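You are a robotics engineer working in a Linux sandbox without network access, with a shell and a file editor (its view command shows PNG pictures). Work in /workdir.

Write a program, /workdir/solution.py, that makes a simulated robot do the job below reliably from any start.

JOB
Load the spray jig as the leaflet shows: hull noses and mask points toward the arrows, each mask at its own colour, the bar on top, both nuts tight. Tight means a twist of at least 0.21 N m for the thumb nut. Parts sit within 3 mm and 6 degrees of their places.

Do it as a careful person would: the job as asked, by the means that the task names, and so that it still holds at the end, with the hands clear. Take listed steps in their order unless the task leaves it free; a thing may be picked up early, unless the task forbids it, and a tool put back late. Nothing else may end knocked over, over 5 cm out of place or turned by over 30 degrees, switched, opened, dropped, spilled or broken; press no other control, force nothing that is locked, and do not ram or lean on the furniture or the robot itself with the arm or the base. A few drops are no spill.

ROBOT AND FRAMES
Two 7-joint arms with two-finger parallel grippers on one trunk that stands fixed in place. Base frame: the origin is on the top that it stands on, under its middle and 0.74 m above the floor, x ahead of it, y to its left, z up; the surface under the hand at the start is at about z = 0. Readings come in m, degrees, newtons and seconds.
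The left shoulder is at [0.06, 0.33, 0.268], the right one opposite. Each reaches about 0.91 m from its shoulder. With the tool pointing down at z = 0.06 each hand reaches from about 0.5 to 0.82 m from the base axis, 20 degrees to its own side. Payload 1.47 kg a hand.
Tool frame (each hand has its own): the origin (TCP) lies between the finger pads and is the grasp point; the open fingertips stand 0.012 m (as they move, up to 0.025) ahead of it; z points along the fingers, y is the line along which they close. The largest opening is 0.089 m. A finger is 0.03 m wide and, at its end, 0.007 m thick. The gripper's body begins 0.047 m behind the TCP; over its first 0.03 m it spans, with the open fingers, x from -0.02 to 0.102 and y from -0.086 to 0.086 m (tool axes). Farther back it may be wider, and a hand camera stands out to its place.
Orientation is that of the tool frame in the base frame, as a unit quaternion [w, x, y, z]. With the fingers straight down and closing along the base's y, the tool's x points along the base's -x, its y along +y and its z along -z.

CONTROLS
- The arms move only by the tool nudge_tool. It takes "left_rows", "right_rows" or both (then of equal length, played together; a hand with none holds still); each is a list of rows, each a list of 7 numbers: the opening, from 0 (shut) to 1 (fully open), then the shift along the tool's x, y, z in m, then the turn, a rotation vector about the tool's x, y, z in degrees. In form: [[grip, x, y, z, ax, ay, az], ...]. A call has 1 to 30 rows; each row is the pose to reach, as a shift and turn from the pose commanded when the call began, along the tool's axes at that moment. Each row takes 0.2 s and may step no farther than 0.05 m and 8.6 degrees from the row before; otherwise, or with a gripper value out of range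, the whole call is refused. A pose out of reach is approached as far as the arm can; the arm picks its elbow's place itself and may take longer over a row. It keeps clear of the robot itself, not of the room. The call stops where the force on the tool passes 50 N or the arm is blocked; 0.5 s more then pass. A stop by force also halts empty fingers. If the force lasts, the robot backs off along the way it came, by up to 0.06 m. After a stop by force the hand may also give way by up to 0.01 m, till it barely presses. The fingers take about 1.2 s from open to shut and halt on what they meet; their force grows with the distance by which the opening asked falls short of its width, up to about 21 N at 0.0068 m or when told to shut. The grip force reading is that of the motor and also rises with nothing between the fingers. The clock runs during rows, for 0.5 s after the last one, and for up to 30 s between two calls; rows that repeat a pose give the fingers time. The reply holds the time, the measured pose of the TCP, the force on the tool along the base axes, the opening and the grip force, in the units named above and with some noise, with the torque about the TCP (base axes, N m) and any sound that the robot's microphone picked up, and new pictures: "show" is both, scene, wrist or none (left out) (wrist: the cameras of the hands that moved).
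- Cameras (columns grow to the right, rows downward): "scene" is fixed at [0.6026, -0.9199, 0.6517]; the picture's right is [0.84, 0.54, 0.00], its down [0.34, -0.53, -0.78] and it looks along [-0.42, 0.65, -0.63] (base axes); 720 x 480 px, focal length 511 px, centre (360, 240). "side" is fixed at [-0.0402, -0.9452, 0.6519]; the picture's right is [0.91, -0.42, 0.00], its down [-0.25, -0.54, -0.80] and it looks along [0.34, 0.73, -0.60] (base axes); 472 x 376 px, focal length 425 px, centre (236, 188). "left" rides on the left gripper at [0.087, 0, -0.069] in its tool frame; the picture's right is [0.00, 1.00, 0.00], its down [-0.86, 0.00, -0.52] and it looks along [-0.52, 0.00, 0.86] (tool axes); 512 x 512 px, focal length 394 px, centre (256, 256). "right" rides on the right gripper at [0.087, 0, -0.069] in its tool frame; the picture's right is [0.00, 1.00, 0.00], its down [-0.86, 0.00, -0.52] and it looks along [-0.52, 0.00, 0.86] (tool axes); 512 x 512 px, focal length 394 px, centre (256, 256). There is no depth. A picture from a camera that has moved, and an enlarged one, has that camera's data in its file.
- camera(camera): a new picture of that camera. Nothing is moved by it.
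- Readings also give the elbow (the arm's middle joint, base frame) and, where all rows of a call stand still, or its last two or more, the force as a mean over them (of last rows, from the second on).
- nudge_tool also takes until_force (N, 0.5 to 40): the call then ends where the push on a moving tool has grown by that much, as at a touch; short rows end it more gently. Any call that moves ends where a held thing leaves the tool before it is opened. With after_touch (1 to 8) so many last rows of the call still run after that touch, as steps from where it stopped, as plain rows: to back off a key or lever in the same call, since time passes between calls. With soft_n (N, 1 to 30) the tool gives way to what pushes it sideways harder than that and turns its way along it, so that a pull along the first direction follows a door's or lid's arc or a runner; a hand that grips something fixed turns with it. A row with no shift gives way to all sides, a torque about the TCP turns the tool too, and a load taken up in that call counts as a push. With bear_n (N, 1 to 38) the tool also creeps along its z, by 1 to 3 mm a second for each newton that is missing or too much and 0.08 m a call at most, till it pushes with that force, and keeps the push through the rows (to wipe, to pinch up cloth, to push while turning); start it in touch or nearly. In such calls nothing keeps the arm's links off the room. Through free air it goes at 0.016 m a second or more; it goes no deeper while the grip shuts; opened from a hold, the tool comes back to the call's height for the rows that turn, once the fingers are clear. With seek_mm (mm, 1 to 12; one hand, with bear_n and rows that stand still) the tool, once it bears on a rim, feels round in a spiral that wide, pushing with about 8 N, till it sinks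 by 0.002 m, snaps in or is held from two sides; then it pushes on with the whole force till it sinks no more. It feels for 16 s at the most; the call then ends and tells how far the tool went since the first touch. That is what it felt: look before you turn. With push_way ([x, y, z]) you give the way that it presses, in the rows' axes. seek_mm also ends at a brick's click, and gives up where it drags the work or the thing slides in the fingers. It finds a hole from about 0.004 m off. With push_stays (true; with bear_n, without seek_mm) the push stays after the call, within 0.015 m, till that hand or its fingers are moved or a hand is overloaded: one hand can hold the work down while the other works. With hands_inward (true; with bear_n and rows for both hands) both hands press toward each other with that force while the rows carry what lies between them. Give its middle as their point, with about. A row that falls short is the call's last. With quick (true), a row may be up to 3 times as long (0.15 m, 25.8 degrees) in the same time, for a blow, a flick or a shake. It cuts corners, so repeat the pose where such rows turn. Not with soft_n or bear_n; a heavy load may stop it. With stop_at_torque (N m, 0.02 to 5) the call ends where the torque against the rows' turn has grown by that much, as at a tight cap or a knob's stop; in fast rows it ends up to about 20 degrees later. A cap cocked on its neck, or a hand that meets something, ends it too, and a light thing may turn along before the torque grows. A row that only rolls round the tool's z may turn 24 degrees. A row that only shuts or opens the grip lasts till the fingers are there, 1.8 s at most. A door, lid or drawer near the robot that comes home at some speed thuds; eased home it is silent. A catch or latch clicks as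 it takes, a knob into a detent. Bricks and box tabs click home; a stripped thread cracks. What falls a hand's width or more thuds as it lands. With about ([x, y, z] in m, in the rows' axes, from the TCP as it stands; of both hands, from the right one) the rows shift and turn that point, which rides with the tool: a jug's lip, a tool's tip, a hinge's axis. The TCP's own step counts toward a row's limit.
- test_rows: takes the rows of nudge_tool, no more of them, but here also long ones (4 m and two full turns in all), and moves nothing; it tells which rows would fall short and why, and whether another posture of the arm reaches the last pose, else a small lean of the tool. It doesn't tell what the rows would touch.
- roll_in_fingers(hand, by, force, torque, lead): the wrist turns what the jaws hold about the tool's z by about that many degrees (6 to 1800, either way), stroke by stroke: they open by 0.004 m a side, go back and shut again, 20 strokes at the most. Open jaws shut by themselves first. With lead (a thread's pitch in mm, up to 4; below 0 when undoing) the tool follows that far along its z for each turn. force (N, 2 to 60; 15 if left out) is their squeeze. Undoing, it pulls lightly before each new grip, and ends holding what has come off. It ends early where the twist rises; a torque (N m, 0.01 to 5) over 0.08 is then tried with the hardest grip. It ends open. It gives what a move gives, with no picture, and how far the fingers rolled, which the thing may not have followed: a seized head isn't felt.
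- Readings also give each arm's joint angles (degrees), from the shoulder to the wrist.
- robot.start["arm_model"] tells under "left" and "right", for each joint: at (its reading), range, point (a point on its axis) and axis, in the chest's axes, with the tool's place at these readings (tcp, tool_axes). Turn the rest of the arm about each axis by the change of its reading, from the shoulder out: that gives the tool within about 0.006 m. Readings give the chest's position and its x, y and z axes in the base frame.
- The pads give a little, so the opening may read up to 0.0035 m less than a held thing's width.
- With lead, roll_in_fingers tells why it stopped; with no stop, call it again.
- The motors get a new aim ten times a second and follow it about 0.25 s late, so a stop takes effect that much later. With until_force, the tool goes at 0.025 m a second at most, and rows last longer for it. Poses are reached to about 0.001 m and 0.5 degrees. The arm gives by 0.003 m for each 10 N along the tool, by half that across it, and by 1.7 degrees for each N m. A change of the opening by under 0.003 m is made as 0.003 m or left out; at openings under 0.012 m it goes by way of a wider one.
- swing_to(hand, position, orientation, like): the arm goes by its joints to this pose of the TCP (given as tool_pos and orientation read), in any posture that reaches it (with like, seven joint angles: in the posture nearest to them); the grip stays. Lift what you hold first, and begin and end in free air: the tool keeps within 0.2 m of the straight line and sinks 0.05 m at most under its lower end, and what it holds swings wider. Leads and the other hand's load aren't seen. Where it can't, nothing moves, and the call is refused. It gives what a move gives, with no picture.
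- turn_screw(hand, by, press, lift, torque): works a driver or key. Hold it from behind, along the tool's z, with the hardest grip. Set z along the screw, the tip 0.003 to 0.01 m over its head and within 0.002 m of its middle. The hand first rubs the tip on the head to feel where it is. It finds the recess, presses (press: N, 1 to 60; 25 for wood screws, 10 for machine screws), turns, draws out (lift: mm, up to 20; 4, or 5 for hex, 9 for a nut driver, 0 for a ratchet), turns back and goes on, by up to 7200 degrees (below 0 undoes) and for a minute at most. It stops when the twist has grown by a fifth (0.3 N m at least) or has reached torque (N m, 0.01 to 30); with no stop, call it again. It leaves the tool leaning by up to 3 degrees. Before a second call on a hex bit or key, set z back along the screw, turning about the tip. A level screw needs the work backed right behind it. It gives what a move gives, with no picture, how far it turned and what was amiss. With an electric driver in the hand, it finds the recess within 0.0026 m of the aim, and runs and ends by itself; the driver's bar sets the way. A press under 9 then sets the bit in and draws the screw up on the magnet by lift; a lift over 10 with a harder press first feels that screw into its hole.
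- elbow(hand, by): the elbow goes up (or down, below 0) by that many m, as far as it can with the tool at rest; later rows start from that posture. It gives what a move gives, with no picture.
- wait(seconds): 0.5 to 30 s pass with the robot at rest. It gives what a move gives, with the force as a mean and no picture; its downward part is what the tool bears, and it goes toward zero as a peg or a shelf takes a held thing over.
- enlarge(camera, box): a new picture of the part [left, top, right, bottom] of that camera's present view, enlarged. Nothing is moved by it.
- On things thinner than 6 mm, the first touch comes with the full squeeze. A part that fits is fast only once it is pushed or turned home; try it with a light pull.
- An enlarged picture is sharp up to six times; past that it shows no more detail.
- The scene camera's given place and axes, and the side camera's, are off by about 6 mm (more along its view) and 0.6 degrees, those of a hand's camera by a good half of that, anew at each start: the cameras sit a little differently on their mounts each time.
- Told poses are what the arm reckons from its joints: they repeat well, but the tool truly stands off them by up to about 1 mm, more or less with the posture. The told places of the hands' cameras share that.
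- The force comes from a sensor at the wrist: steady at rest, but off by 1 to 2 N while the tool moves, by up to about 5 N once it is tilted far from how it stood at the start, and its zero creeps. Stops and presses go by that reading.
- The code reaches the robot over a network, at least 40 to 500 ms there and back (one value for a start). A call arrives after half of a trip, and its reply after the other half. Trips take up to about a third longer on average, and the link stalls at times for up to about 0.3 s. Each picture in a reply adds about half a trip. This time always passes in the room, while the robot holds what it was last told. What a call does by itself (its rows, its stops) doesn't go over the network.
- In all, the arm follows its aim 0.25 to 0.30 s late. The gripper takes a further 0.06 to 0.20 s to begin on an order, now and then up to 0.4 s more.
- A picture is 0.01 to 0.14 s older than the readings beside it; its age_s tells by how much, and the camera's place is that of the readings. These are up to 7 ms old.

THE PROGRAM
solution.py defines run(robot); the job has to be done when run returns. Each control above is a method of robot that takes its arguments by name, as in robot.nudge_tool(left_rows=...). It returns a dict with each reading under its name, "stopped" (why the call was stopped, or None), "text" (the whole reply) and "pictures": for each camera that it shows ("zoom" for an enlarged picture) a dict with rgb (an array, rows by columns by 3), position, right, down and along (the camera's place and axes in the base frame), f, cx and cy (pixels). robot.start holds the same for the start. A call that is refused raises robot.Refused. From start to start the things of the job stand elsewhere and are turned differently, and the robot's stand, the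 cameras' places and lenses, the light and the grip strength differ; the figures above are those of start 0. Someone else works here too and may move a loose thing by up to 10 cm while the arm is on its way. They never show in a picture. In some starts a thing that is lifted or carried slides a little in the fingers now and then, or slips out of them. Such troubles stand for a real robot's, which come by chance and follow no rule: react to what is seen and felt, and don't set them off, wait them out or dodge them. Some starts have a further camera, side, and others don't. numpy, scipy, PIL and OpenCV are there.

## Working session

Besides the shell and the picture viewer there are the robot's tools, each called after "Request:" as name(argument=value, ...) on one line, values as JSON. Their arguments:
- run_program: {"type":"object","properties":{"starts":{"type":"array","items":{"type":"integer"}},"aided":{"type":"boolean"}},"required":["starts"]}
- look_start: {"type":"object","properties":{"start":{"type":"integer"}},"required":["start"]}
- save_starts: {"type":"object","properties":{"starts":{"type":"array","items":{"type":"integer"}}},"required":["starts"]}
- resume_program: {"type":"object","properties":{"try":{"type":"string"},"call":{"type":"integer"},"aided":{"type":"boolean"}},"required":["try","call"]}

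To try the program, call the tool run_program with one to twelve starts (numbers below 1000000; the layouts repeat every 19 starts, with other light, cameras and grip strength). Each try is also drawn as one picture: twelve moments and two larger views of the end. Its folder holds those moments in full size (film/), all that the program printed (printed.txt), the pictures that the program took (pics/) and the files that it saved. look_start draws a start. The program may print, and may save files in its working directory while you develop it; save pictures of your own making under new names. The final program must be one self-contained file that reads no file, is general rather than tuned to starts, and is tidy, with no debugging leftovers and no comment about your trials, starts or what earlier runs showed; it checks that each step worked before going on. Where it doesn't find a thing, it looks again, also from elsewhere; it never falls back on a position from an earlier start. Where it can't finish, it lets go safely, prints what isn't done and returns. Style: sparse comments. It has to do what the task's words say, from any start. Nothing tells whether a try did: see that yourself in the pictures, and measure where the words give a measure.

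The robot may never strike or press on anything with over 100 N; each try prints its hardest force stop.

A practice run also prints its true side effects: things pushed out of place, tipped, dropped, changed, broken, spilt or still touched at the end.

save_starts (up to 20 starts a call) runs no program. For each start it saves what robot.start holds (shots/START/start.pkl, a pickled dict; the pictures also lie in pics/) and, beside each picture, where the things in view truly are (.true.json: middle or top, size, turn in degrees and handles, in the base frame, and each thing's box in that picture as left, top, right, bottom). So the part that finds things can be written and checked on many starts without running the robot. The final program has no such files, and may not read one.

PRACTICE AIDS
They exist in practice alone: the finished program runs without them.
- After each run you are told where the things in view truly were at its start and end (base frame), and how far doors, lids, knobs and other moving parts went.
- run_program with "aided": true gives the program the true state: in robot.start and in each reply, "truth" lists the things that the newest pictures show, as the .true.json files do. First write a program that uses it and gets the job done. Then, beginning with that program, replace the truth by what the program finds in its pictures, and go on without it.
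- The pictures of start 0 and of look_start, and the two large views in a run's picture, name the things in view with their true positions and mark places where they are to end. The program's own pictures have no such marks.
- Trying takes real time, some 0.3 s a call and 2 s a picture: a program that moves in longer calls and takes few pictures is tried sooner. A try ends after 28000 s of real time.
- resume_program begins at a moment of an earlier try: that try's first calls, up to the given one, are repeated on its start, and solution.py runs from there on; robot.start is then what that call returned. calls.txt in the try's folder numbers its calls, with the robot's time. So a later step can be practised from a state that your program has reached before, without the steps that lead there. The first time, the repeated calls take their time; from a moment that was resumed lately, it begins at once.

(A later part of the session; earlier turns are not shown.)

```bash
cd /workdir; cat src/30_rig.py
```

```text
# ---------------------------------------------------------------- moving the robot

PARK = np.radians([0, -25, 0, 75, 0, 100, 0])
CLEAR, FLOOR = 0.098, 0.088
LEVEL = 20 * DEG
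TRAVEL = np.array([1, 1, 1, 1, 1, 1, 0.4])


def between(a, b, step, turn=8 * DEG, first=False):
    """Frames along the straight way from a to b."""
    d = six_of(inv(a) @ b)
    n = int(max(1, np.ceil(np.linalg.norm(d[:3]) / step), np.ceil(np.linalg.norm(d[3:]) / turn)))
    return [a @ small(d * i / n) for i in range(0 if first else 1, n + 1)]


class Rig:
    """The robot, with moves that are planned clear of the room."""

    def __init__(self, robot, room):
        self.robot, self.room, self.state = robot, room, robot.start
        self.arms = {hand: Arm(robot.start, hand) for hand in HANDS}
        self.aim = {hand: self.tool(hand) for hand in HANDS}
        self.grip = dict.fromkeys(HANDS, 1.0)
        self.rng = np.random.default_rng(0)

    def call(self, name, **args):
        try:
            reply = getattr(self.robot, name)(**args)
        except self.robot.Refused as refusal:
            raise Trouble(f"{name} was refused: {refusal}") from None
        if "left_tool_pos" in reply:
            self.state = reply
        return reply

    def tool(self, hand):
        w, x, y, z = self.state[f"{hand}_orientation"]
        return frame(self.state[f"{hand}_tool_pos"], Rotation.from_quat([x, y, z, w]).as_matrix())

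    def joints(self, hand):
        return np.radians(self.state[f"{hand}_joint angles"])

    def width(self, hand):
        return self.state[f"{hand}_width"]

    def gripping(self, hand):
        return self.state[f"{hand}_grasp_force"] > 6

    def picture(self, hand):
        reply = self.call("nudge_tool", **{f"{hand}_rows": [[self.grip[hand], 0, 0, 0, 0, 0, 0]]}, show="wrist")
        return reply["pictures"][hand]

    def space(self, hand, shape=None, other_parked=False):
        other = other_hand(hand)
        balls = self.arms[other].balls(PARK if other_parked else self.joints(other), hand_balls(FULL_OPENING))
        return Space(self.arms[hand], self.room.tall(), np.vstack([TRUNK, np.concatenate(balls, 1)[0]]),
                     np.vstack([arm.column for arm in self.arms.values()]),
                     hand_balls(self.width(hand)) if shape is None else shape)

    def play(self, hand, frames, **guard):
        """Goes through frames in one call; tells why it was stopped, if it was."""
        steps = [six_of(inv(self.aim[hand]) @ f) for f in frames]
        rows = [[self.grip[hand], *map(float, d[:3]), *map(float, d[3:] / DEG)] for d in steps]
        stopped = self.call("nudge_tool", **{f"{hand}_rows": rows}, **guard)["stopped"]
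        # The commanded pose isn't told, so it is tracked and drawn toward the measured one.
        miss = six_of(inv(frames[-1]) @ self.tool(hand))
        share = 1.0 if stopped or "bear_n" in guard or np.linalg.norm(miss[:3]) > 3 * MM else 0.4
        self.aim[hand] = frames[-1] @ small(share * miss)
        return stopped

    def glide(self, hand, *targets, step=0.03, hold=1):
        """Moves through free air along straight lines."""
        frames = [self.aim[hand]]
        for target in targets:
            frames += between(frames[-1], target, step)
        frames = frames[1:] + [targets[-1]] * hold
        for part in np.array_split(np.array(frames), int(np.ceil(len(frames) / 20))):
            stopped = self.play(hand, part)
            distance, angle = apart(self.tool(hand), part[-1])
            if stopped or distance > 8 * MM or angle > 4 * DEG:
                raise Trouble(stopped or f"the {hand} hand fell short")

    def settle(self, hand, target, distance=0.6 * MM, angle=0.4 * DEG):
        for _ in range(5):
            self.glide(hand, target)
            if np.all(np.less(apart(self.tool(hand), target), (distance, angle))):
                return

    def feel(self, hand, target, force, step=0.005):
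        """Creeps toward target till the tool meets something; tells how far short it stopped."""
        frames = between(self.aim[hand], target, max(step, apart(self.aim[hand], target)[0] / 28))
        self.play(hand, frames, until_force=force)
        return self.tool(hand)[2, 3] - target[2, 3]

    def seek(self, hand, width):
        """Bears down and feels round for a hole; tells how far the tool sank."""
        before = self.tool(hand)[2, 3]
        self.play(hand, [self.aim[hand]] * 3, bear_n=8, seek_mm=width)
        return before - self.tool(hand)[2, 3]

    def jaws(self, hand, opening):
        self.grip[hand] = float(np.clip(opening / FULL_OPENING, 0, 1))
        if abs(self.width(hand) - opening) > MM:
            self.call("nudge_tool", **{f"{hand}_rows": [[self.grip[hand], 0, 0, 0, 0, 0, 0]]})
        return self.width(hand)

    def roll(self, hand, degrees, pitch, twist):
        reply = self.call("roll_in_fingers", hand=hand, by=degrees, lead=pitch, torque=twist, force=30)
        self.aim[hand], self.grip[hand] = self.tool(hand), self.width(hand) / FULL_OPENING
        return reply

    def turn_back(self, hand, target):
        """Rolls the open hand to a frame on its own axis, the way that unwinds the wrist."""
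        angle = yaw_of(inv(self.aim[hand]) @ target)
        wrist = self.joints(hand)[6]
        angle = min((angle, angle - np.sign(angle) * 2 * np.pi), key=lambda a: abs(wrist + a * self.arms[hand].sense))
        self.glide(hand, self.aim[hand] @ flat(0, 0, angle / 2), target)

    def swing(self, hand, q):
        target = self.arms[hand].tool(q)
        x, y, z, w = map(float, Rotation.from_matrix(target[:3, :3]).as_quat())
        reply = self.call("swing_to", hand=hand, position=target[:3, 3].tolist(), orientation=[w, x, y, z],
                          like=np.degrees(q).tolist())
        self.aim[hand] = self.tool(hand)
        if reply["stopped"]:
            raise Halt(reply["stopped"])

    def rise(self, hand):
        """Draws the hand straight up till it is above everything low."""
        balls = carry_balls(self.tool(hand), hand_balls(self.width(hand)))
        lack = CLEAR + 0.006 - (balls[:, 2] - balls[:, 3]).min()
        if lack > 0.004:
            self.glide(hand, raised(self.tool(hand), lack), hold=0)

    def travel(self, hand, goal, load=None, any_posture=False):
        """Takes the hand to a posture; a load, given as balls, is kept level."""
        if load is None:
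            self.rise(hand)
        shape = hand_balls(self.width(hand)) if load is None else np.vstack([hand_balls(self.width(hand)), load])
        reason = f"no free way for the {hand} arm"
        for attempt in range(5):
            there = np.all(np.less(apart(self.tool(hand), self.arms[hand].tool(goal)), (4 * MM, 2 * DEG)))
            if there and (any_posture or np.abs(goal - self.joints(hand)).max() < 3 * DEG):
                return
            path = self.space(hand, shape).route(self.joints(hand), goal, FLOOR, self.rng,
                                                 np.pi if load is None else LEVEL, direct=attempt == 0)
            if path is None:
                continue
            try:
                for a, b in zip(path, path[1:]):
                    for q in self.stages(hand, a, b):
                        self.swing(hand, q)
                        if np.abs(q - self.joints(hand)).max() > 25 * DEG:
                            raise Trouble(f"the {hand} arm took another posture")
                return
            except Halt:
                raise
            except Trouble as trouble:
                reason = str(trouble)
        raise Trouble(reason)

    def stages(self, hand, a, b):
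        """Splits a straight joint move into swings that keep the tool near a straight line."""
        way = self.arms[hand].chain(np.linspace(a, b, 9))[0][-1]
        bulge = np.linalg.norm(way - np.linspace(way[0], way[-1], 9), axis=1).max()
        if np.abs(b - a).max() < 100 * DEG and bulge < 0.12 and way[:, 2].min() > way[[0, -1], 2].min() - 0.03:
            return [b]
        return self.stages(hand, a, (a + b) / 2) + self.stages(hand, (a + b) / 2, b)

    def park(self, hand):
        self.travel(hand, PARK, any_posture=True)

    def effort(self, hand, q):
        return 0.3 * np.abs(q - self.joints(hand)) @ TRAVEL

    def reach(self, hand, targets):
        """Takes the empty hand to whichever of the tool frames is easiest."""
        q = np.vstack([self.arms[hand].postures(target, 15 * DEG) for target in targets])
        cost = self.space(hand).strain(q) + self.effort(hand, q)
        if not np.isfinite(cost).any():
            raise Trouble(f"the {hand} hand can't get there")
        self.travel(hand, q[cost.argmin()], any_posture=True)
```

```bash
cd /workdir; sed -n 1,360p src/40_job.py
```

```text
# ---------------------------------------------------------------- the job

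HOVER, NEAR = 0.105, 0.04
PLATE, MASK_FLOOR, BAR_FLOOR, BAR_TOP, NUT_REST = 0.014, 0.0275, 0.0565, 0.0685, 0.076
PITCH = 1.25
TWISTS, LAST_TWIST = (0.3, 0.3, 0.27, 0.25, 0.235), 0.42
NUDGES = ((0, 0, -4), (0, 0, 4), (-3, 0, 0), (3, 0, 0), (-12, 0, 0), (12, 0, 0), (-20, 0, 180))
PINCH = frame((0, 0, 0.018))
MEETING, BACK = (0.35, 0, 0.45), frame((0, 0, -0.08))


@dataclass
class Plan:
    """A way to move a part: the postures are those over it, after the lift, and over its goal."""
    cost: float
    hand: str
    grip: np.ndarray
    goal: int
    over: np.ndarray
    lifted: np.ndarray
    arrived: np.ndarray


def hover_over(goal, part):
    return raised(goal, max(HOVER - goal[2, 3], part.handling.depth + 0.035))


def descent(goal, part, grip):
    return between(hover_over(goal, part) @ grip, goal @ grip, 0.035, first=True)


def approach(part, grip):
    """Tool frames for the first look at a part, for the last look, and for taking it."""
    low, last = part.pose @ grip, part.pose @ frame((0, 0, NEAR)) @ grip
    aside = frame(part.handling.peek * low[:3, 0] * (1, 1, 0))
    return aside @ raised(last, HOVER - NEAR), last, low


def squeeze(opening, frames, boxes):
    """The cost of taking the hand through frames among low things."""
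    shape = hand_balls(opening)
    return float(crowding(box_gap(np.stack([carry_balls(f, shape) for f in frames]), boxes).min()))


def looking_down(x, y, z, yaws):
    return [fingers_down(x, y, z, yaw) @ inv(MOUNT) for yaw in yaws]


def distinct(plans, count):
    """The cheapest plans that differ from each other."""
    kept = []
    for plan in sorted(plans, key=lambda p: p.cost):
        unlike = (np.abs(np.r_[plan.lifted - k.lifted, plan.arrived - k.arrived]).max() > 25 * DEG for k in kept)
        if len(kept) < count and plan.cost < np.inf and all(unlike):
            kept.append(plan)
    return kept


class Job:
    def __init__(self, robot):
        self.room = Room()
        self.rig = Rig(robot, self.room)
        self.eyes = {hand: Eye() for hand in HANDS}
        self.hulls = [Part(*HULL_LIES) for _ in NESTS]
        self.masks = {colour: Part(*lies) for colour, lies in MASK_LIES.items()}
        self.bar = Part(*BAR_LIES)
        self.nuts = [Part(*NUT_LIES) for _ in range(2)]
        self.parts = [self.bar, *self.masks.values(), *self.hulls, *self.nuts]
        self.jig, self.jig_lost = None, False
        self.nest_of = {}
        self.tried, self.tight = [], []
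        self.held = None

    def do(self):
        views = self.persist(self.survey)
        for hand in HANDS:
            self.persist(self.calibrate, hand)
        self.room.survey(views)
        self.take_stock(views)
        for parts in (self.hulls, list(self.masks.values()), [self.bar]):
            for _ in parts:
                self.persist(self.load, parts)
        for _ in self.nuts:
            self.persist(self.fasten)

    def persist(self, step, *args, attempts=20):
        for attempt in range(attempts):
            try:
                return step(*args, attempt=attempt)
            except Trouble as trouble:
                print(f"{step.__name__}: {trouble}")
                self.let_go()
        raise Trouble(f"{step.__name__} failed {attempts} times")

    def seats(self, part):
        """Where in the jig a part may go."""
        def at(parts, y):
            return [p.seat for p in parts if p.seat is not None and abs(p.seat[1, 3] - y * MM) < 0.02]

        if part.kind is HULL:
            return [flat(0, y * MM, 0, PLATE) for y in NESTS if not at(self.hulls, y)]
        if part.kind is BAR:
            return [flat(0, 0, yaw * DEG, BAR_FLOOR) for yaw in (-90, 90)]
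        if part.kind is NUT:
            return [flat(0, y * MM, yaw * DEG, NUT_REST) for y in (-STUD, STUD) if not at(self.nuts, y)
                    for yaw in (0, 90, 180, 270)]
        hull, = at(self.hulls, self.nest_of[part.kind.name])
        return [flat(0.6 * hull[0, 3], hull[1, 3], 0, MASK_FLOOR)]

    def undone(self):
        return ([f"{part.kind.name} not in place" for part in self.parts if part.seat is None]
                + ["nut not tight" for nut in self.nuts if nut.seat is not None and nut not in self.tight])

    # ------------------------------------------------------------ looking

    def look(self, hand):
        picture = self.rig.picture(hand)
        return View(self.eyes[hand], picture, self.rig.tool(hand)[:3, 3], self.rig.width(hand))

    def withdraw(self):
        for hand in sorted(HANDS, key=lambda hand: -abs(self.rig.tool(hand)[1, 3])):
            self.rig.park(hand)

    def overview(self):
        """Pictures from high above, with the jaws open and shut so as to see past them."""
        self.withdraw()
        views = []
        for hand in HANDS:
            for opening in (FULL_OPENING, 0.0):
                self.rig.jaws(hand, opening)
                views.append(self.look(hand))
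        return views

    def vantages(self):
        """Closer views over the whole table, one after the other."""
        low, high = self.room.bounds(0.0)
        for y in np.linspace(high[1] - 0.12, low[1] + 0.12, 5):
            hand = HANDS[bool(y < 0)]
            self.rig.park(other_hand(hand))
            for x in (0.18, high[0] - 0.14):
                try:
                    self.rig.jaws(hand, FULL_OPENING)
                    self.rig.reach(hand, looking_down(x, y, 0.5, np.arange(0, 360, 30) * DEG))
                except Trouble:
                    continue
                yield [self.look(hand)]

    def survey(self, attempt):
        views = self.overview()
        self.room.survey(views)
        self.find_jig(views, 0.65)
        return views

    def find_jig(self, overview, needed, turns=None):
        for views in chain([overview], self.vantages()):
            views = [view.without(self.room.screen()) for view in views]
            score, place = search(views, JIG, *self.room.bounds(), turns=turns)[0]
            if score > needed:
                self.jig_lost = False
                return self.set_jig(place)
        raise Trouble("the jig isn't in sight")

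    def set_jig(self, place):
        self.jig = flat(*place[:2, 3], yaw_of(place), place[2, 3])
        for part in self.parts:
            if part.seat is not None:
                part.pose = self.jig @ part.seat

    def take_stock(self, views, heights=(0.0,), lies=slice(1)):
        """Finds the parts whose poses aren't known."""
        views = [view.without(self.room.screen()) for view in views]
        for part in self.parts:
            if part.pose is None:
                found = [(score, lie, pose) for lie in part.lies[lies]
                         for score, pose in self.spot(part, lie.kind, views, *self.room.bounds(), heights)]
                _, part.lie, part.pose = max(found, key=lambda one: one[0], default=(0, part.lies[0], None))

    def others(self, part=None):
        return [other for other in self.parts if other is not part and other.pose is not None]

    def ground(self, pose):
        """The height of what is under a place: the table or the jig's plate."""
        return PLATE * (box_gap(np.r_[pose[:2, 3], 0.01, 0][None, None], [box(self.jig, JIG.corners)])[0] < 0)

    def spot(self, part, kind, views, low, high, heights):
        """Scores and likely poses of a part, the best first; other parts that could pass for it are left out."""
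        alike = [other.outline() for other in self.others(part) if other.kind.colour == kind.colour]
        views = [view.without(alike) for view in views]
        found = sorted((one for z in heights for one in search(views, kind, low, high, z, 2)), key=lambda one: -one[0])
        return [(score, pose) for score, pose in found if score > (0.86 if kind.round else 0.62)
                and self.room.open_at(pose[:3, 3]) and pose[2, 3] >= self.ground(pose)]

    def find(self, parts):
        """Looks for the parts over the whole table, then from elsewhere."""
        for part in self.parts:
            if part.seat is None:
                part.pose = None
        overview = self.overview()
        if self.jig_lost:
            self.find_jig(overview, 0.45, yaw_of(self.jig) + np.array([-0.7, 0.7]))
        taken = []
        for views in chain([overview], self.vantages()):
            self.take_stock(views)
            self.take_stock(views, (PLATE, 0.04))
            if all(part.pose is not None for part in parts):
                return
            taken += views
        self.take_stock(taken, (0.0, PLATE), slice(1, None))

    def calibrate(self, hand, attempt):
        """Looks at the empty jig from several sides, to learn the camera's mount and the nests' colours."""
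        if attempt:
            self.find_jig(self.overview(), 0.65)
        self.rig.park(other_hand(hand))
        self.rig.jaws(hand, FULL_OPENING)
        views, places = [], []
        first = yaw_of(self.rig.tool(hand)) + attempt * 25 * DEG
        for turn, z in ((-100, 0.2), (-20, 0.14), (20, 0.21), (100, 0.16), (180, 0.19)):
            yaws = first + (turn + np.array([0, -20, 20])) * DEG
            try:
                self.rig.reach(hand, [fingers_down(*self.jig[:2, 3], z, yaw) @ flat(-0.01, 0) for yaw in yaws])
            except Trouble:
                continue
            views.append(self.look(hand))
            middle, yaw = self.jig[:2, 3], yaw_of(self.jig)
            places.append(search(views[-1:], JIG, middle - 0.022, middle + 0.022, turns=(yaw - 0.08, yaw + 0.08))[0][1])
        if len(views) < 3:
            raise Trouble(f"the {hand} hand can't get over the jig")
        self.set_jig(calibrate(views, JIG, places))
        arrows = np.stack([carry(self.jig, grid((62, 66, 70, 74), (y - 4, y, y + 4), 14.2)) for y in NESTS])
        for colour, mask in MASKS.items():
            match = np.multiply(*mosaic(views, [view.likeness(colour, 1.5) for view in views], arrows))
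            self.nest_of[mask.name] = NESTS[match.mean(1).argmax()]
        if len(set(self.nest_of.values())) < len(NESTS):
            raise Trouble("the arrows' colours are unclear")

    def see_jig(self, view):
        view = view.without([part.outline() for part in self.others()])
        seen = fit(view, JIG.edges, self.jig, leeway(1.2, 0.5, 0.1, 0.5), 0.0025)
        if seen.support < 0.7:
            nudges = ((0, 0, 0), (4, 0, 0), (-4, 0, 0), (0, 4, 0), (0, -4, 0), (0, 0, 1), (0, 0, -1))
            guesses = [self.jig @ flat(x * MM, y * MM, yaw * DEG) for x, y, yaw in nudges]
            loose = best_fit(view, JIG.edges, guesses, leeway(5, 0.5, 0.1, 3), 0.006)
            seen = loose if loose.support > seen.support + 0.08 else seen
        if seen.support < 0.4:
            self.jig_lost = True
            raise Trouble("the jig isn't where it was")
        self.set_jig(seen.pose)

    def see_stud(self, view, seat):
        guess = self.jig @ flat(*seat[:2, 3])
        guesses = [guess @ flat(x * MM, y * MM) for x in (0, -3, 3) for y in (0, -4, 4, -8, 8)]
        seen = best_fit(view, STUD_TIP, guesses, leeway(1.2, 0.2, 0.05, 0.01), 0.0025)
        if seen.support < 0.5:
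            raise Trouble("the stud isn't seen")
        self.set_jig(frame((seen.pose - guess)[:3, 3]) @ self.jig)

    def see_flat(self, view, part, kind):
        """Fits a kind of thing, lying flat, near where a part was last seen."""
        near = part.pose[:2, 3]
        nudges = circle(2.5, 6, 0) / MM if kind.round else NUDGES
        guesses = [place @ flat(x * MM, y * MM, yaw * DEG)
                   for _, place in self.spot(part, kind, [view], near - 0.13, near + 0.13, [self.ground(part.pose)])[:1]
                   for x, y, yaw in ((0, 0, 0), *nudges)]
        return best_fit(view, kind.edges, guesses, kind.leeway(3, 0.5, 0.3, 4))

    def see_loose(self, view, part):
        """Measures a part near where it was last seen: lying flat on some side, or else leaning on something."""
        fits = {lie: self.see_flat(view, part, lie.kind) for lie in part.lies}
        likeliest = max(fits, key=lambda lie: fits[lie].support)
        if fits[likeliest].support > 0.65:
            part.lie = likeliest
        last, kind, seen = part.pose, part.kind, fits[part.lie]
        if seen.support < 0.78:
            places = self.spot(part, kind, [view], last[:2, 3] - 0.13, last[:2, 3] + 0.13, np.arange(6) * PLATE)[:3]
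            guesses = [last] + [place @ small(np.r_[0, 0, 0, tilt, 0] * 10 * DEG) for _, place in places
                                for tilt in ((0, 0), (1, 0), (-1, 0), (0, 1), (0, -1))]
            loose = best_fit(view, kind.edges, guesses, kind.leeway(4, 6, 8, 5), 0.005)
            seen = loose if loose.support > seen.support + 0.1 else seen
        if seen.support < (0.65 if kind.round else 0.5):
            part.pose = None
            raise Trouble(f"the {kind.name} isn't where it was")
        part.pose = toward(view, seen.pose, max(0, -carry(seen.pose, kind.corners)[:, 2].min()))
        turn = yaw_of(inv(part.pose) @ last)
        part.pose = part.pose @ flat(0, 0, round(turn / kind.period) * kind.period)

    def see_held(self, view, part):
        """Measures how a part sits in the fingers; it can sag and swivel between them."""
        pinch = part.grip @ PINCH
        edges, guess = placed(inv(pinch), part.kind.edges), view.tool @ PINCH
        swivel = 0.01 if part.kind.round else 3 if part.handling is BY_KNOB else 0.6
        freedom = np.r_[0.6 * MM, 0.6 * MM, 2 * MM, np.array([0.6, 2, swivel]) * DEG]
        guesses = [guess @ small((0, 0, sag * MM, 0, tilt * DEG, 0)) for sag in (0, 3, 6, -3) for tilt in (0, -4, 4)]
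        seen = best_fit(view, edges, guesses, freedom, 0.003)
        if seen.support < 0.65:
            loose = best_fit(view, edges, guesses, freedom * (8, 2, 3, 3, 5, 3), 0.007)
            seen = loose if loose.support > seen.support + 0.1 else seen
        if seen.support < 0.5:
            raise Trouble(f"the {part.kind.name} has shifted in the fingers")
        part.pose = seen.pose @ inv(pinch)
        part.grip = inv(part.pose) @ view.tool

    # ------------------------------------------------------------ planning

    def clutter(self, part):
        """Boxes round the low things that the fingers must miss when they take a part."""
        return ([box(self.jig, corners) for corners in FIXTURES]
                + [box(other.pose, other.kind.corners) for other in self.others(part)])

    def laden(self, hand, part, grip):
        return self.rig.space(hand, np.vstack([hand_balls(part.handling.width), part.balls(grip)]), True)

    def setbacks(self, part):
        """The plans that have failed on a part where it lies."""
        return [plan for place, plan in self.tried if np.linalg.norm((place - part.pose)[:3, 3]) < 0.02]

    def options(self, hand, part, grip, goals, over, lifted, cost):
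        plans, studs = [], [box(self.jig, corners) for corners in STUDS]
        for n, goal in enumerate(goals):
            way = descent(goal, part, grip)
            arrived, _, strain = self.laden(hand, part, grip).stands(way)
            total = (cost[:, None] + strain + 0.8 * np.abs(lifted[:, None] - arrived) @ TRAVEL
                     + squeeze(part.handling.release, way, studs))
            for i, j in zip(*np.unravel_index(np.argsort(total, None)[:60], total.shape)):
                plans.append(Plan(total[i, j], hand, grip, n, over[i], lifted[i], arrived[j]))
        return plans

    def feasible(self, part, plans, count, tries):
        for plan in distinct(plans, count):
            space = self.laden(plan.hand, part, plan.grip)
            if space.route(plan.lifted, plan.arrived, FLOOR, self.rig.rng, LEVEL, tries):
                return plan
        return None

    def plan(self, part, goals):
        """Chooses the hand, the grip and the goal for a part; what has failed before counts against a choice."""
        opening, plans = part.handling.opening, []
        grips = [(cost + squeeze(opening, between(*approach(part, grip)[1:], 0.01), self.clutter(part)), grip)
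                 for cost, grip in part.handling.grips]
        for cost, grip in sorted(grips, key=lambda pair: pair[0]):
            if cost == np.inf:
                break
            plan = self.feasible(part, [plan for plan in plans if plan.cost < cost + 3], 10, 0)
            if plan:
                return plan
            first, last, low = approach(part, grip)
            way = between(first, last, 0.04, first=True) + [low, last, raised(last, HOVER - NEAR)]
            for hand in HANDS:
                over, lifted, strain = self.rig.space(hand, hand_balls(opening), True).stands(way)
                strain += cost + 0.5 * self.rig.effort(hand, over)
                for failed in self.setbacks(part):
                    if failed.hand == hand:
                        strain += 1 + 2 * (failed.grip is grip) + 3 * (np.abs(over - failed.over).max(1) < 25 * DEG)
                if len(over):
                    plans += self.options(hand, part, grip, goals, over, lifted, strain)
        return self.feasible(part, plans, 25, 0) or self.feasible(part, plans, 8, 150)

    def stand(self, part, grips, way, price):
        """The hand, grip and posture with the most room to go through way(grip) at a part."""
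```

```bash
cd /workdir; sed -n 361,700p src/40_job.py; cat dbg.py
```

```text
        plans = []
        for hand in HANDS:
            space = self.rig.space(hand, hand_balls(part.handling.opening), True)
            for grip in grips:
                over, _, strain = space.stands(way(grip))
                cost = strain + price(way(grip)) + 0.5 * self.rig.effort(hand, over) + 0.5 * over[:, 6] ** 2
                for failed in self.setbacks(part):
                    cost += (failed.hand == hand) * (1 + 3 * (np.abs(over - failed.over).max(1) < 25 * DEG))
                plans += [Plan(c, hand, grip, 0, q, q, q) for c, q in zip(cost, over) if c < np.inf]
        if not plans:
            raise Trouble(f"there is no room for a hand at the {part.kind.name}")
        return min(plans, key=lambda plan: plan.cost)

    def clearings(self, part):
        """Free places on the table, within easy reach, where a part can be put down and taken anew."""
        spots = floor_grid(np.arange(0.22, 0.52, 0.03), np.arange(-0.42, 0.45, 0.03), 0.01).reshape(-1, 3)
        gap = box_gap(np.c_[spots, np.zeros(len(spots))][:, None], self.room.tall() + self.clutter(part))
        elsewhere = np.linalg.norm(spots - part.pose[:3, 3], axis=1) > 0.08
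        usable = elsewhere & (gap > part.kind.corners[:, 0].max() + 0.03)
        spots = sorted(spots[usable], key=lambda spot: np.hypot(spot[0] - 0.4, spot[1] - 0.5 * part.pose[1, 3]))
        return [flat(x, y, yaw * DEG) for x, y, _ in spots[:9:3] for yaw in (0, 90, 180, 270)]

    # ------------------------------------------------------------ handling

    def load(self, parts, attempt):
        """Puts one more of the parts in its place."""
        parts = [part for part in parts if part.seat is None]
        if self.jig_lost or attempt % 6 == 5 or any(part.pose is None for part in parts):
            self.find(parts)
        seen = sorted((part for part in parts if part.pose is not None), key=self.urgency)
        for part in seen:
            if part.fallen:
                if self.turn_over(part):
                    raise Trouble(f"the {part.kind.name} had to be turned over")
                continue
            seats = self.seats(part)
            plan = self.plan(part, [self.jig @ seat for seat in seats])
            if plan and (len(self.setbacks(part)) < 4 or not self.relay(part)):
                self.take(part, plan)
                self.convey(plan.hand, part, [self.jig @ seats[plan.goal]])
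                self.insert(plan.hand, part, seats[plan.goal])
                self.check_seat(plan.hand, part, seats[plan.goal])
                return part
            if plan or self.relay(part):
                raise Trouble(f"the {part.kind.name} had to be put down on the way")
        if not seen:
            raise Trouble(f"the {parts[0].kind.name} isn't in sight")
        self.drag(seen[0])
        raise Trouble(f"the {seen[0].kind.name} had to be slid clear")

    def urgency(self, part):
        """What lies on the jig goes first, then what lies closest to an arm's foot."""
        reach = min(np.linalg.norm((part.pose[:3, 3] - arm.shoulder)[:2]) for arm in self.rig.arms.values())
        return len(self.setbacks(part)) // 3, part.pose[2, 3] < 0.003, reach

    def relay(self, part):
        """Takes a part up, to be put down where it is easier to get at."""
        goals = self.clearings(part)
        plan = self.plan(part, goals)
        if plan:
            self.take(part, plan)
            self.held = (plan.hand, part, goals[plan.goal])
        return plan is not None

    def go_over(self, part, plan):
        self.tried.append((part.pose, plan))
        self.rig.park(other_hand(plan.hand))
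        self.rig.rise(plan.hand)
        self.rig.jaws(plan.hand, part.handling.opening)
        self.rig.travel(plan.hand, plan.over)

    def confirm(self, hand, part):
        """Measures a part from close by; the plan for it is dropped if it lies otherwise than was thought."""
        lie, pose = part.lie, part.pose
        self.see_loose(self.look(hand), part)
        distance, angle = apart(pose, part.pose)
        tipped = part.lie is not lie or abs(tilt_of(part.pose) - tilt_of(pose)) > 4 * DEG
        if tipped or distance > 0.012 or angle > 12 * DEG:
            self.tried.pop()
            raise Trouble(f"the {part.kind.name} lies otherwise than planned for")

    def drag(self, part):
        """Presses on a part that the fingers can't get round, and slides it to where there is more room."""
        rig, clutter, balls = self.rig, self.clutter(part), part.balls(inv(part.pose))
        shifts = circle(45, 24, 0)
        gaps = np.array([box_gap(balls + share * np.c_[shifts, np.zeros(24)][:, None], clutter + self.room.tall())
                         for share in (0, 0.25, 0.5, 0.75, 1)])
        scrape = np.maximum(0, np.minimum(gaps[0], 0) - gaps.min(0))
        remoteness = np.linalg.norm(part.pose[:3, 3] + shifts - (0.35, 0, 0), axis=1)
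        shift = frame(shifts[np.argmax(np.minimum(gaps[-1], 0.03) - 5 * scrape - 0.1 * remoteness)])

        def way(grip):
            press = fingers_down(*carry(part.pose, (0, 0, part.kind.edges[0][..., 2].max())), 0) @ inv(grip)
            return [raised(press, 0.08), raised(press, 0.02), press, shift @ press, raised(shift @ press, 0.08)]

        grips = [flat(0, 0, yaw * DEG, tip_reach(0)) for yaw in range(0, 360, 30)]
        plan = self.stand(part, grips, way, lambda frames: squeeze(0, frames, clutter))
        self.go_over(part, plan)
        self.confirm(plan.hand, part)
        rig.jaws(plan.hand, 0.0)
        above, near, press, _, _ = way(plan.grip)
        rig.glide(plan.hand, above, near)
        if abs(rig.feel(plan.hand, raised(press, -0.006), 4) - 0.006) > 0.005:
            raise Trouble(f"the fingers didn't meet the {part.kind.name}")
        rig.play(plan.hand, between(rig.aim[plan.hand], shift @ rig.aim[plan.hand], 0.003), bear_n=5)
        part.pose = shift @ part.pose

    def take(self, part, plan):
        rig, hand, name = self.rig, plan.hand, part.kind.name
        self.go_over(part, plan)
        self.confirm(hand, part)
        _, last, low = approach(part, plan.grip)
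        rig.glide(hand, raised(last, HOVER - NEAR), last)
        view = self.look(hand)
        if fit(view, part.kind.edges, part.pose, leeway(0.8, 0.5, 0.3, 0.8), 0.002).support < 0.5:
            self.see_loose(view, part)
            raise Trouble(f"the {name} has been moved")
        rig.settle(hand, last)
        if rig.feel(hand, low, 5) > 2 * MM:
            raise Trouble(f"the fingers didn't get down to the {name}")
        rig.settle(hand, low, 0.8 * MM)
        if abs(rig.jaws(hand, 0.0) - part.handling.width) > 2.5 * MM:
            rig.jaws(hand, part.handling.opening)
            raise Trouble(f"the grip on the {name} is wrong")
        part.grip, self.held = plan.grip, (hand, part, part.pose)
        rig.glide(hand, last, raised(last, HOVER - NEAR))
        if not self.holds(hand, part):
            raise Trouble(f"the {name} has slipped out")
        if not part.fallen:
            self.see_held(self.look(hand), part)

    def convey(self, hand, part, goals):
        """Carries a part till it hovers over the first of the goals that can be reached, and tells which."""
        here = self.rig.joints(hand)[None]
        for goal in goals:
            plans = self.options(hand, part, part.grip, [goal], here, here, np.zeros(1))
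            plan = self.feasible(part, plans, 12, 0) or self.feasible(part, plans, 6, 300)
            if plan:
                self.rig.travel(hand, plan.arrived, part.balls(part.grip))
                return goal
        raise Trouble(f"no way to carry the {part.kind.name}")

    def insert(self, hand, part, seat):
        """Aims by the pictures and lowers the part by touch, till it goes all the way down."""
        rig, how = self.rig, part.handling
        for x, y in how.trials:
            rig.glide(hand, hover_over(self.jig @ seat, part) @ part.grip)
            view = self.look(hand)
            self.see_held(view, part)
            self.see_jig(view)
            if part.kind is NUT:
                self.see_stud(view, seat)
            goal = self.jig @ seat @ flat(x * MM, y * MM)
            above = raised(goal, how.depth + 0.01)
            rig.glide(hand, above @ part.grip)
            self.see_held(self.look(hand), part)
            rig.settle(hand, above @ part.grip, 0.4 * MM, 0.2 * DEG)
            height = rig.feel(hand, raised(goal, -0.004) @ part.grip, 5, 0.0025) - 0.004
            if how.seek and 0.002 < height < how.depth + 0.002 and self.holds(hand, part):
                height = rig.feel(hand, raised(goal, -0.005) @ part.grip, 9, 0.0015) - 0.005
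                if height > 0.002 and self.holds(hand, part):
                    height -= rig.seek(hand, how.seek)
            if height < 0.003 or not self.holds(hand, part):
                part.pose, self.held = self.jig @ seat, None
                rig.jaws(hand, how.release)
                return
            print(f"the {part.kind.name} stopped {height / MM:.0f} mm above its place")
            rig.glide(hand, raised(rig.tool(hand), 0.012))
        raise Trouble(f"the {part.kind.name} doesn't go in")

    def holds(self, hand, part):
        return abs(self.rig.width(hand) - part.handling.width) < 0.004 and self.rig.gripping(hand)

    def check_seat(self, hand, part, seat):
        if part.kind is NUT:
            # A nut catches in the thread at once; it is checked when it is tightened.
            part.seat = seat.copy()
            return
        self.rig.glide(hand, raised(self.rig.tool(hand), 0.085))
        view = self.look(hand)
        self.see_jig(view)
        seen = fit(view, part.kind.edges, self.jig @ seat, part.kind.leeway(1.5, 1.5, 1, 2))
        part.pose, off = seen.pose, six_of(inv(self.jig @ seat) @ seen.pose)
        if (seen.support < 0.55 or np.hypot(*off[:2]) > 2.2 * MM or off[2] > 2.5 * MM
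                or np.hypot(*off[3:5]) > 3 * DEG or abs(off[5]) > 4 * DEG):
            raise Trouble(f"the {part.kind.name} doesn't sit right")
        part.seat = seat @ flat(*off[:2]) if part.kind is HULL else seat.copy()

    def let_go(self):
        """Puts down what is still held, and lifts the hands clear."""
        for _ in range(3):
            try:
                if self.held:
                    self.put_down(*self.held)
                for hand in HANDS:
                    self.rig.rise(hand)
                return
            except Trouble as trouble:
                print(f"letting go: {trouble}")

    def put_down(self, hand, part, place):
        rig = self.rig
        if not self.holds(hand, part):
            part.pose = self.held = None
            return
        bottom = carry(rig.tool(hand) @ inv(part.grip), part.kind.corners)[:, 2].min()
        if np.linalg.norm((rig.tool(hand) @ inv(part.grip) - place)[:2, 3]) > 0.03:
            rig.glide(hand, raised(rig.tool(hand), max(0, HOVER - bottom)))
            place = self.convey(hand, part, [place, *self.clearings(part)])
        if rig.tool(hand)[2, 3] > (raised(place, 0.05) @ part.grip)[2, 3]:
            rig.glide(hand, raised(place, 0.05) @ part.grip)
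        rig.feel(hand, raised(place, -0.006) @ part.grip, 4, 0.003)
        rig.jaws(hand, part.handling.opening)
        part.pose, self.held = place, None

    def meeting(self, giver, part, catch):
        """The posture in which one hand offers a part so that the other can get at it."""
        rig, taker, choices = self.rig, other_hand(giver), [(np.inf, None)]
        side = rig.arms[giver].shoulder * (0, 1, 0)
        facing = Rotation.align_vectors([unit(side)], [unit((catch - part.grip)[:3, 2])])[0].as_matrix()
        for spin in np.arange(0, 360, 30) * DEG:
            place = frame(MEETING, ry(spin) @ facing)
            q, _, strain = self.laden(giver, part, part.grip).stands([place @ part.grip])
            _, _, catching = rig.space(taker, None, True).stands([place @ catch @ BACK, place @ catch])
            choices += zip(strain + rig.effort(giver, q) + catching.min(initial=np.inf), q)
        q = min(choices, key=lambda choice: choice[0])[1]
        if q is None:
            raise Trouble(f"the hands can't pass the {part.kind.name}")
        return q

    def turn_over(self, part):
        """Takes up a part that lies the wrong way, if it can, and passes it to the other hand the right way up."""
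        rig, lie, place = self.rig, part.lie, [*self.clearings(part), part.pose][0]
        plan = self.plan(part, [part.pose])
        if plan is None:
            return False
        self.take(part, plan)
        giver, taker, how = plan.hand, other_hand(plan.hand), part.lies[0].handling
        shape, holding = hand_balls(how.opening), inv(lie.upright) @ part.grip
        grip = max(lie.catches, key=lambda grip: ball_gap(carry_balls(holding, shape), carry_balls(grip, shape)))
        rig.travel(giver, self.meeting(giver, part, lie.upright @ grip), part.balls(part.grip))
        catch = rig.tool(giver) @ inv(holding) @ grip
        rig.jaws(taker, how.opening)
        rig.reach(taker, [catch @ BACK])
        rig.settle(taker, catch @ frame((0, 0, -0.025)))
        rig.feel(taker, catch, 4)
        passed = abs(rig.jaws(taker, 0.0) - how.width) < 0.003 and apart(rig.tool(taker), catch)[0] < 0.006
        leaving = giver if passed else taker
        rig.jaws(leaving, (part.handling if passed else how).opening)
        if passed:
            part.lie, part.pose, part.grip = part.lies[0], catch @ inv(grip), grip
            self.held = (taker, part, place)
        rig.glide(leaving, rig.tool(leaving) @ BACK)
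        rig.park(leaving)
        return True

    # ------------------------------------------------------------ the nuts

    def see_nut(self, hand, nut):
        """Measures how high a nut stands on its stud."""
        view = self.look(hand)
        self.see_jig(view)
        guesses = [frame(self.jig[:3, :3] @ nudge) @ nut.pose for nudge in grid((0, -4, 4), (0, -5, 5), 0, -4, 4)]
        seen = best_fit(view, NUT.edges, guesses, leeway(0.7, 3, 0.3, 0.01), 0.003)
        if seen.support < 0.6:
            self.see_stud(view, nut.seat)
            nut.pose = nut.seat = None
            raise Trouble("the nut isn't on its stud")
        height = seen.pose[2, 3]
        nut.seat[2, 3] = np.clip(height - self.jig[2, 3], BAR_TOP, NUT_REST + 0.002)
        self.set_jig(frame((seen.pose - nut.pose)[:3, 3] * (1, 1, 0)) @ self.jig)
        return height - self.jig[2, 3]

    def fasten(self, attempt):
        """Puts one more nut on its stud, unless one is waiting there, and tightens it."""
        waiting = [nut for nut in self.nuts if nut.seat is not None and nut not in self.tight]
        self.tighten(waiting[0] if waiting else self.load(self.nuts, attempt))

    def tighten(self, nut):
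        rig = self.rig
        if self.jig_lost:
            self.find([])

        def way(grip):
            low = frame(nut.pose[:3, 3]) @ grip
            turned = [low @ flat(0, 0, turn) for turn in np.r_[30:91:30, 60:-91:-30] * DEG]
            return [raised(low, 0.07), raised(low, 0.03), low, *turned]

        plan = self.stand(nut, [grip_at(0, 27.1, yaw) for yaw in range(0, 360, 45)], way, lambda frames: 0)
        self.go_over(nut, plan)
        hand = plan.hand
        height = self.see_nut(hand, nut)

        def hold():
            return flat(*nut.pose[:2, 3], z=max(height, BAR_TOP)) @ plan.grip

        rig.glide(hand, raised(hold(), 0.02))
        if rig.feel(hand, hold(), 5) > 2 * MM:
            raise Trouble("the fingers didn't get down to the nut")
        twists, tight = list(TWISTS), False
        while twists and not tight:
            rig.settle(hand, hold(), 0.4 * MM)
            reply = rig.roll(hand, 540, PITCH, twists.pop(0) if height < BAR_TOP - MM else twists[0])
            height -= max(reply.get("fingers rolled", 0), 90) / 360 * PITCH * MM
            tight = "torque asked" in (reply["stopped"] or "")
            if reply["stopped"] and not tight:
                break
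            rig.turn_back(hand, hold())
        if tight:
            # A last pull, at which the fingers slip round the nut.
            rig.settle(hand, hold(), 0.4 * MM)
            rig.roll(hand, 120, PITCH, LAST_TWIST)
        rig.glide(hand, raised(rig.tool(hand), 0.07))
        nut.seat[2, 3] = max(height, BAR_TOP)
        if self.see_nut(hand, nut) > BAR_TOP + 2 * MM:
            raise Trouble("the nut hasn't gone down")
        if not tight:
            raise Trouble("the nut's twist stayed too low")
        self.tight.append(nut)


def run(robot):
    job = Job(robot)
    try:
        job.do()
    except Trouble as trouble:
        print(f"Giving up: {trouble}")
    job.let_go()
    try:
        job.withdraw()
    except Trouble as trouble:
        print(f"The hands stay just above the work: {trouble}")
    print("Not done: " + ", ".join(job.undone()) if job.undone() else "The jig is loaded and both nuts are tight.")


# ---------------------------------------------------------------- DEBUG
import pickle, time, functools
np.set_printoptions(precision=1, suppress=True, linewidth=200)
import builtins
def log(*a):
    with open('log.txt', 'a') as f: builtins.print(*a, file=f)
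def print(*a):
    log('>>>', *a); builtins.print(*a)
DBG = dict(n=0, truth=None, k=0, job=None)
def _note(r):
    return ' | '.join(l for l in r['text'].split('\n') if not any(l.startswith(p) for p in('t:','left_','right_','chest','head','left joints','right joints')))
_call = Rig.call
def call(self, name, **a):
    DBG['n'] += 1
    try:
        r = _call(self, name, **a)
    except Trouble as t:
        log('   #%d REFUSED %s' % (DBG['n'], t)); raise
    if r.get('truth'): DBG['truth'] = r['truth']
    n = _note(r).replace('the force on the tool changed by as much as was asked; the commanded pose now lies on the row\'s line, as far along as the tool got', 'touch')
    if n.strip(' |') and not n.startswith('pictures'): log('   #%d t=%.0f %s: %s' % (DBG['n'], self.state['t'], name, n[:260]))
    return r
Rig.call = call
def truth_of(part):
    best = None
    for t in DBG['truth'] or []:
        key = {'hull': 'casting', 'bar': 'clamp bar', 'nut': 'thumb nut', 'upturned nut': 'thumb nut', 'upturned hull': 'casting', 'hull on its side': 'casting', 'bar on its edge': 'clamp bar', 'jig': 'spray jig'}.get(part[0], part[0].replace(' ', ' spray '))
        if t['name'].endswith(key) and 'centre' in t:
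            P = flat(*t['centre'][:2], (t['yaw'] - 90) * DEG, t['foot_top_z'][0])
            P = P @ {'jig': flat(-.005, 0), 'hull': flat(.004, 0), 'bar': flat(0, 0, np.pi / 2)}.get(part[0], np.eye(4))
            d = np.linalg.norm((P - part[1])[:3, 3])
            if best is None or d < best[0]: best = (d, P)
    if best is None: return ''
    e = six_of(inv(best[1]) @ part[1])
    return 'err %s %s' % (e[:3] / MM, e[3:] / DEG)
_look = Job.look
def look(self, hand):
    v = _look(self, hand); DBG['k'] += 1
    st = {k: x for k, x in self.rig.state.items() if k != 'pictures'}
    pickle.dump(dict(pic=self.rig.state['pictures'][hand], state=st, hand=hand, error=v.eye.error, cast=v.eye.cast, jig=self.jig, n=DBG['n'],
                     parts=[(p.kind.name, p.pose, p.grip, p.seat) for p in self.parts]), open('v%03d.pkl' % DBG['k'], 'wb'))
    return v
Job.look = look
_fit = fit
def fit(view, edges, guess, *a, **k):
    f = _fit(view, edges, guess, *a, **k)
    DBG.setdefault('sup', []).append(f.support)
    return f
def watched(name, what):
    fn = getattr(Job, name)
    @functools.wraps(fn)
    def w(self, *a, **k):
        DBG['sup'] = []; nm, before = what(self, *a)
        try:
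            return fn(self, *a, **k)
        finally:
            nm, after = what(self, *a)
            mv = '' if before is None or after is None else 'moved %s %s' % (six_of(inv(before) @ after)[:3] / MM, six_of(inv(before) @ after)[3:] / DEG)
            log('      v%03d %s %s %.2f/%d %s %s' % (DBG['k'], name, nm, max(DBG['sup'] or [0]), len(DBG['sup']), mv, '' if after is None else truth_of((nm, after))))
    setattr(Job, name, w)
watched('see_jig', lambda s, v: ('jig', s.jig))
watched('see_stud', lambda s, v, x: ('jig', s.jig))
watched('see_loose', lambda s, v, p: (p.kind.name, p.pose))
watched('see_held', lambda s, v, p: (p.kind.name, v.tool @ inv(p.grip)))
watched('check_seat', lambda s, h, p, x: (p.kind.name, p.pose))
watched('see_nut', lambda s, h, p: (p.kind.name, p.pose))
def traced(cls, name, show=lambda r: ''):
    fn = getattr(cls, name)
    @functools.wraps(fn)
    def w(self, *a, **k):
        rig = self.rig if cls is Job else self
        what = ' '.join(x.kind.name if isinstance(x, Part) else x if isinstance(x, str) else '' for x in a).strip()
        t0 = time.process_time()
        if cls is Job: log('#%d t=%.0f %s %s %s' % (DBG['n'], rig.state['t'], name, what, k or ''))
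        r = fn(self, *a, **k)
        if show(r): log('   #%d %s -> %s (%.1fs)' % (DBG['n'], name, show(r), time.process_time() - t0))
        return r
    setattr(cls, name, w)
for n in ('survey', 'calibrate', 'load', 'take', 'convey', 'insert', 'tighten', 'find', 'relay', 'put_down', 'turn_over', 'drag'): traced(Job, n)
traced(Job, 'plan', lambda p: p and '%s %.1f grip %s yaw %.0f goal %d' % (p.hand, p.cost, p.grip[:3, 3] / MM, yaw_of(p.grip) / DEG, p.goal))
traced(Rig, 'roll', lambda r: 'left %s right %s' % (np.round(r['left_joint angles']), np.round(r['right_joint angles'])))
traced(Rig, 'seek', lambda r: '%.1f mm' % (r / MM))
traced(Rig, 'feel', lambda r: '%.1f mm' % (r / MM))

_swing0 = Rig.swing
def _swing1(self, hand, q):
    a = self.joints(hand)
    try: _swing0(self, hand, q)
    finally:
        if np.abs(q - self.joints(hand)).max() > 10 * DEG: log('   #%d POSTURE %s from %s asked %s got %s' % (DBG['n'], hand, np.degrees(a).round(), np.degrees(q).round(), np.degrees(self.joints(hand)).round()))
Rig.swing = _swing1
```

```bash
cd /workdir; ls runs | tail -15; cat x_resume.py x_flip.py; ls runs/049_start117 | head -5; grep -n '>>>' runs/049_start117/log.txt | head -20; tail -3 runs/049_start117/calls.txt
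```

```text
046_start101
047_start101
048_start101
049_start108
049_start109
049_start110
049_start111
049_start112
049_start113
049_start114
049_start115
049_start116
049_start117
049_start118
049_start119


# ---- resume from the pickles of an earlier run
import glob as _glob
def restore(robot, run, k):
    base = '/workdir/runs/%s/' % run
    D = [pickle.load(open(f, 'rb')) for f in sorted(_glob.glob(base + 'v*.pkl'))[:k]]
    first = pickle.load(open('/workdir/shots/0/start.pkl', 'rb'))
    class P:
        Refused = robot.Refused
        start = first
        def __getattr__(s, n): return getattr(robot, n)
    job = Job(P()); job.rig.state = robot.start
    job.rig.aim = {h: job.rig.tool(h) for h in HANDS}
    job.rig.grip = {h: 0.0 if job.rig.gripping(h) else min(1, job.rig.width(h) / FULL_OPENING) for h in HANDS}
    for d in [pickle.load(open(f, 'rb')) for f in sorted(_glob.glob(base + 'v*.pkl'))[::3]]: job.eyes[d['hand']].error, job.eyes[d['hand']].cast = d['error'], d['cast']
    job.room.survey([View(job.eyes[d['hand']], d['pic'], d['state'][d['hand'] + '_tool_pos'], d['state'][d['hand'] + '_width']) for d in D[:4]])
    job.jig = D[-1]['jig']
    for p, (n, pose, grip, seat) in zip(job.parts, D[-1]['parts']): p.pose, p.grip, p.seat = pose, grip, seat
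    job.nest_of = {m.name: y for m, y in zip(MASKS.values(), (90, 0, -90))}
    return job
def flip(job, part, wrong, grips, catches):
    """experiment: put a part down the wrong way by the hand-over in reverse"""
    lies = part.lies; h = lies[0].handling
    fake = Lie(lies[0].kind, Handling([(0, g) for g in grips], h.width, h.opening, h.release), inv(wrong.upright), catches)
    part.lies, part.lie = (wrong, fake), fake
    sl = Job.see_loose
    def only(self, view, p):
        keep = p.lies; p.lies = (p.lie,)
        try: sl(self, view, p)
        finally: p.lies = keep
    Job.see_loose = only
    for _ in range(3):
        try:
            if job.turn_over(part): break
        except Trouble as t: print('flip', t)
    job.let_go(); Job.see_loose = sl
    at = part.pose[:2, 3]
    job.rig.jaws('left', .05); job.rig.jaws('right', .05)
    hand = HANDS[bool(at[1] < 0)]; job.rig.park(other_hand(hand)); looks(job, hand, at, part.kind.name)
    part.lies, part.lie = lies, lies[0]
    return at
def looks(job, hand, at, tag):
    for yaw, z in ((0, .14), (90, .14), (200, .11)):
        try: job.rig.reach(hand, [fingers_down(at[0], at[1], z, (yaw + d) * DEG) for d in (0, 20, -20, 40, -40)])
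        except Trouble as t: log(t); continue
        job.look(hand); log(tag, DBG['k'], [(t['name'][-6:], t['centre'], t['yaw'], t['tilt'], t['foot_top_z']) for t in DBG['truth'] if np.hypot(t['centre'][0] - at[0], t['centre'][1] - at[1]) < .06])
calls.txt
film
film.png
log.txt
pics
10:>>> load: the hull isn't where it was
165:>>> fasten: the nut has slipped out
171:>>> fasten: the nut isn't in sight
174:>>> fasten: the nut isn't in sight
178:>>> fasten: the nut isn't in sight
181:>>> fasten: the nut isn't in sight
185:>>> fasten: the nut isn't in sight
189:>>> fasten: the nut isn't in sight
193:>>> fasten: the nut isn't in sight
197:>>> fasten: the nut isn't in sight
201:>>> fasten: the nut isn't in sight
205:>>> fasten: the nut isn't in sight
209:>>> fasten: the nut isn't in sight
212:>>> fasten: the nut isn't in sight
215:>>> fasten: the nut isn't in sight
219:>>> fasten: the nut isn't in sight
222:>>> fasten: the nut isn't in sight
225:>>> fasten: the nut isn't in sight
229:>>> fasten: the nut isn't in sight
233:>>> fasten: the nut isn't in sight
980 1905.6 s swing_to
981 1906.4 s nudge_tool
982 1911.3 s swing_to
```

```bash
cd /workdir; cat vw.py lib.py t51.py ed.py; cat x1.py
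```

```text
from lib import *
def load(run,k):
    d=pickle.load(open(f'runs/{run}/v{k:03d}.pkl','rb')); e=Eye(); e.error,e.cast=d['error'],d['cast']; h=d['hand']
    d['view']=View(e,d['pic'],d['state'][h+'_tool_pos'],d['state'][h+'_width']); d['truth']=d['state'].get('truth',[]); return d
def held(d):
    p=d['view'].tool[:3,3]
    return min((t for t in d['truth'] if 'jig' not in t['name']),key=lambda t:np.linalg.norm(np.array(t['centre'])-p))
if __name__=='__main__':
    for k in range(int(sys.argv[2]),int(sys.argv[3])+1):
        d=load(sys.argv[1],k); t=held(d); v=d['view']; h=d['hand']
        print(k,t['name'][-8:],'in tool',carry(inv(v.tool),t['centre'])/MM,'foot/top',np.array(t['foot_top_z'])/MM,'yaw',round(wrap(t['yaw']*DEG-yaw_of(v.tool))/DEG,1),'w',d['state'][h+'_width'],{k:x for k,x in t.items() if k not in('name','centre','yaw','foot_top_z','box','size')})
import glob,pickle,json,time,sys
for f in sorted(glob.glob('/workdir/src/*.py')): exec(compile(open(f).read(),f,'exec'))
from lay import layout
from mont import mont
np.set_printoptions(precision=2,suppress=True,linewidth=200)
def pose(t): return flat(*t['centre'][:2],(t['yaw']-90)*DEG)
def true0(i):
    out=[]
    for f in glob.glob(f"/workdir/shots/{i}/pics/*.true.json"): out+=json.load(open(f))["things"]
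    return out
def true_pose(t):
    n=t['name']; P=pose(t); P[2,3]=t['foot_top_z'][0]
    if n=='spray jig': return P@flat(-.005,0)
    if 'cast' in n: return P@flat(.004,0)
    if 'bar' in n: return P@flat(0,0,np.pi/2)
    if 'leaf' in n: return P@flat(.0965,0,np.pi)
    return P
def draw(v,kind,P,z=1,im=None,col=(255,0,255)):
    if im is None:
        im=v.rgb[...,::-1].astype(np.uint8).copy(); im[v.shown<.5]=im[v.shown<.5]*.5+(60,0,0); im=cv2.resize(im,None,fx=z,fy=z,interpolation=cv2.INTER_CUBIC)
    pts=kind.edges[0][:,0] if len(kind.edges) else kind.spots[0][2]
    for q in v.pixels(carry(P,pts)): cv2.circle(im,tuple(int(a) for a in (q*z-.5)*16),12,col,-1,cv2.LINE_AA,4)
    return im
# support of every lie at the first close looks of logged runs
from vw import *
import re,collections
class R: 
    start=pickle.load(open('shots/0/start.pkl','rb'))
def job_at(run,k):
    d=load(run,k); j=Job(R()); j.jig=d['jig']; j.room.open_at=lambda p:True
    for p,(n,pose,grip,seat) in zip(j.parts,d['parts']): p.pose,p.grip,p.seat=pose,grip,seat
    return j,d
if __name__=='__main__':
  S=collections.defaultdict(list)
  for f in sorted(sum((glob.glob(f'runs/{a}*/log.txt') for a in sys.argv[1:]),[])):
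    run=f.split('/')[1]; L=open(f).read()
    ks=[(int(m[1]),m[2]) for m in re.finditer(r'v(\d+) see_loose (hull|bar|nut)',L)]
    ks+={'028_start85':[(75,'nut')],'040_start84':[(83,'nut')],'042_start107':[(71,'nut')]}.get(run,[])
    for k,name in ks[:14]:
        j,d=job_at(run,k); v=d['view']
        c=[p for p in j.parts if p.kind.name==name and p.pose is not None]
        if not c: continue
        p=min(c,key=lambda p:np.linalg.norm((p.pose-v.tool)[:2,3]))
        s=[j.see_flat(v,p,l.kind).support for l in p.lies]
        S[name].append(s)
        if s[0]<max(s[1:])+.15: print(run,k,name,np.round(s,2))
  for n,s in S.items(): print(n,len(s),np.percentile(s,(0,5,50,95,100),axis=0).T)
def sub(path,a,b,n=1):
    s=open(path).read(); assert s.count(a)==n,(path,a,s.count(a)); open(path,'w').write(s.replace(a,b))
A,V,T,O,R,J=('src/10_arm.py','src/20_vision.py','src/25_things.py','src/28_room.py','src/30_rig.py','src/40_job.py')
def run(robot):
    job = restore(robot, '042_start101', 15)
    for p in job.parts: p.pose = None
    try:
        for parts in (job.hulls, list(job.masks.values()), [job.bar]):
            for _ in parts: job.persist(job.load, parts, attempts=8)
        for _ in job.nuts: job.persist(job.fasten, attempts=8)
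    except Trouble as t: print(t)
    job.let_go(); job.withdraw()
```

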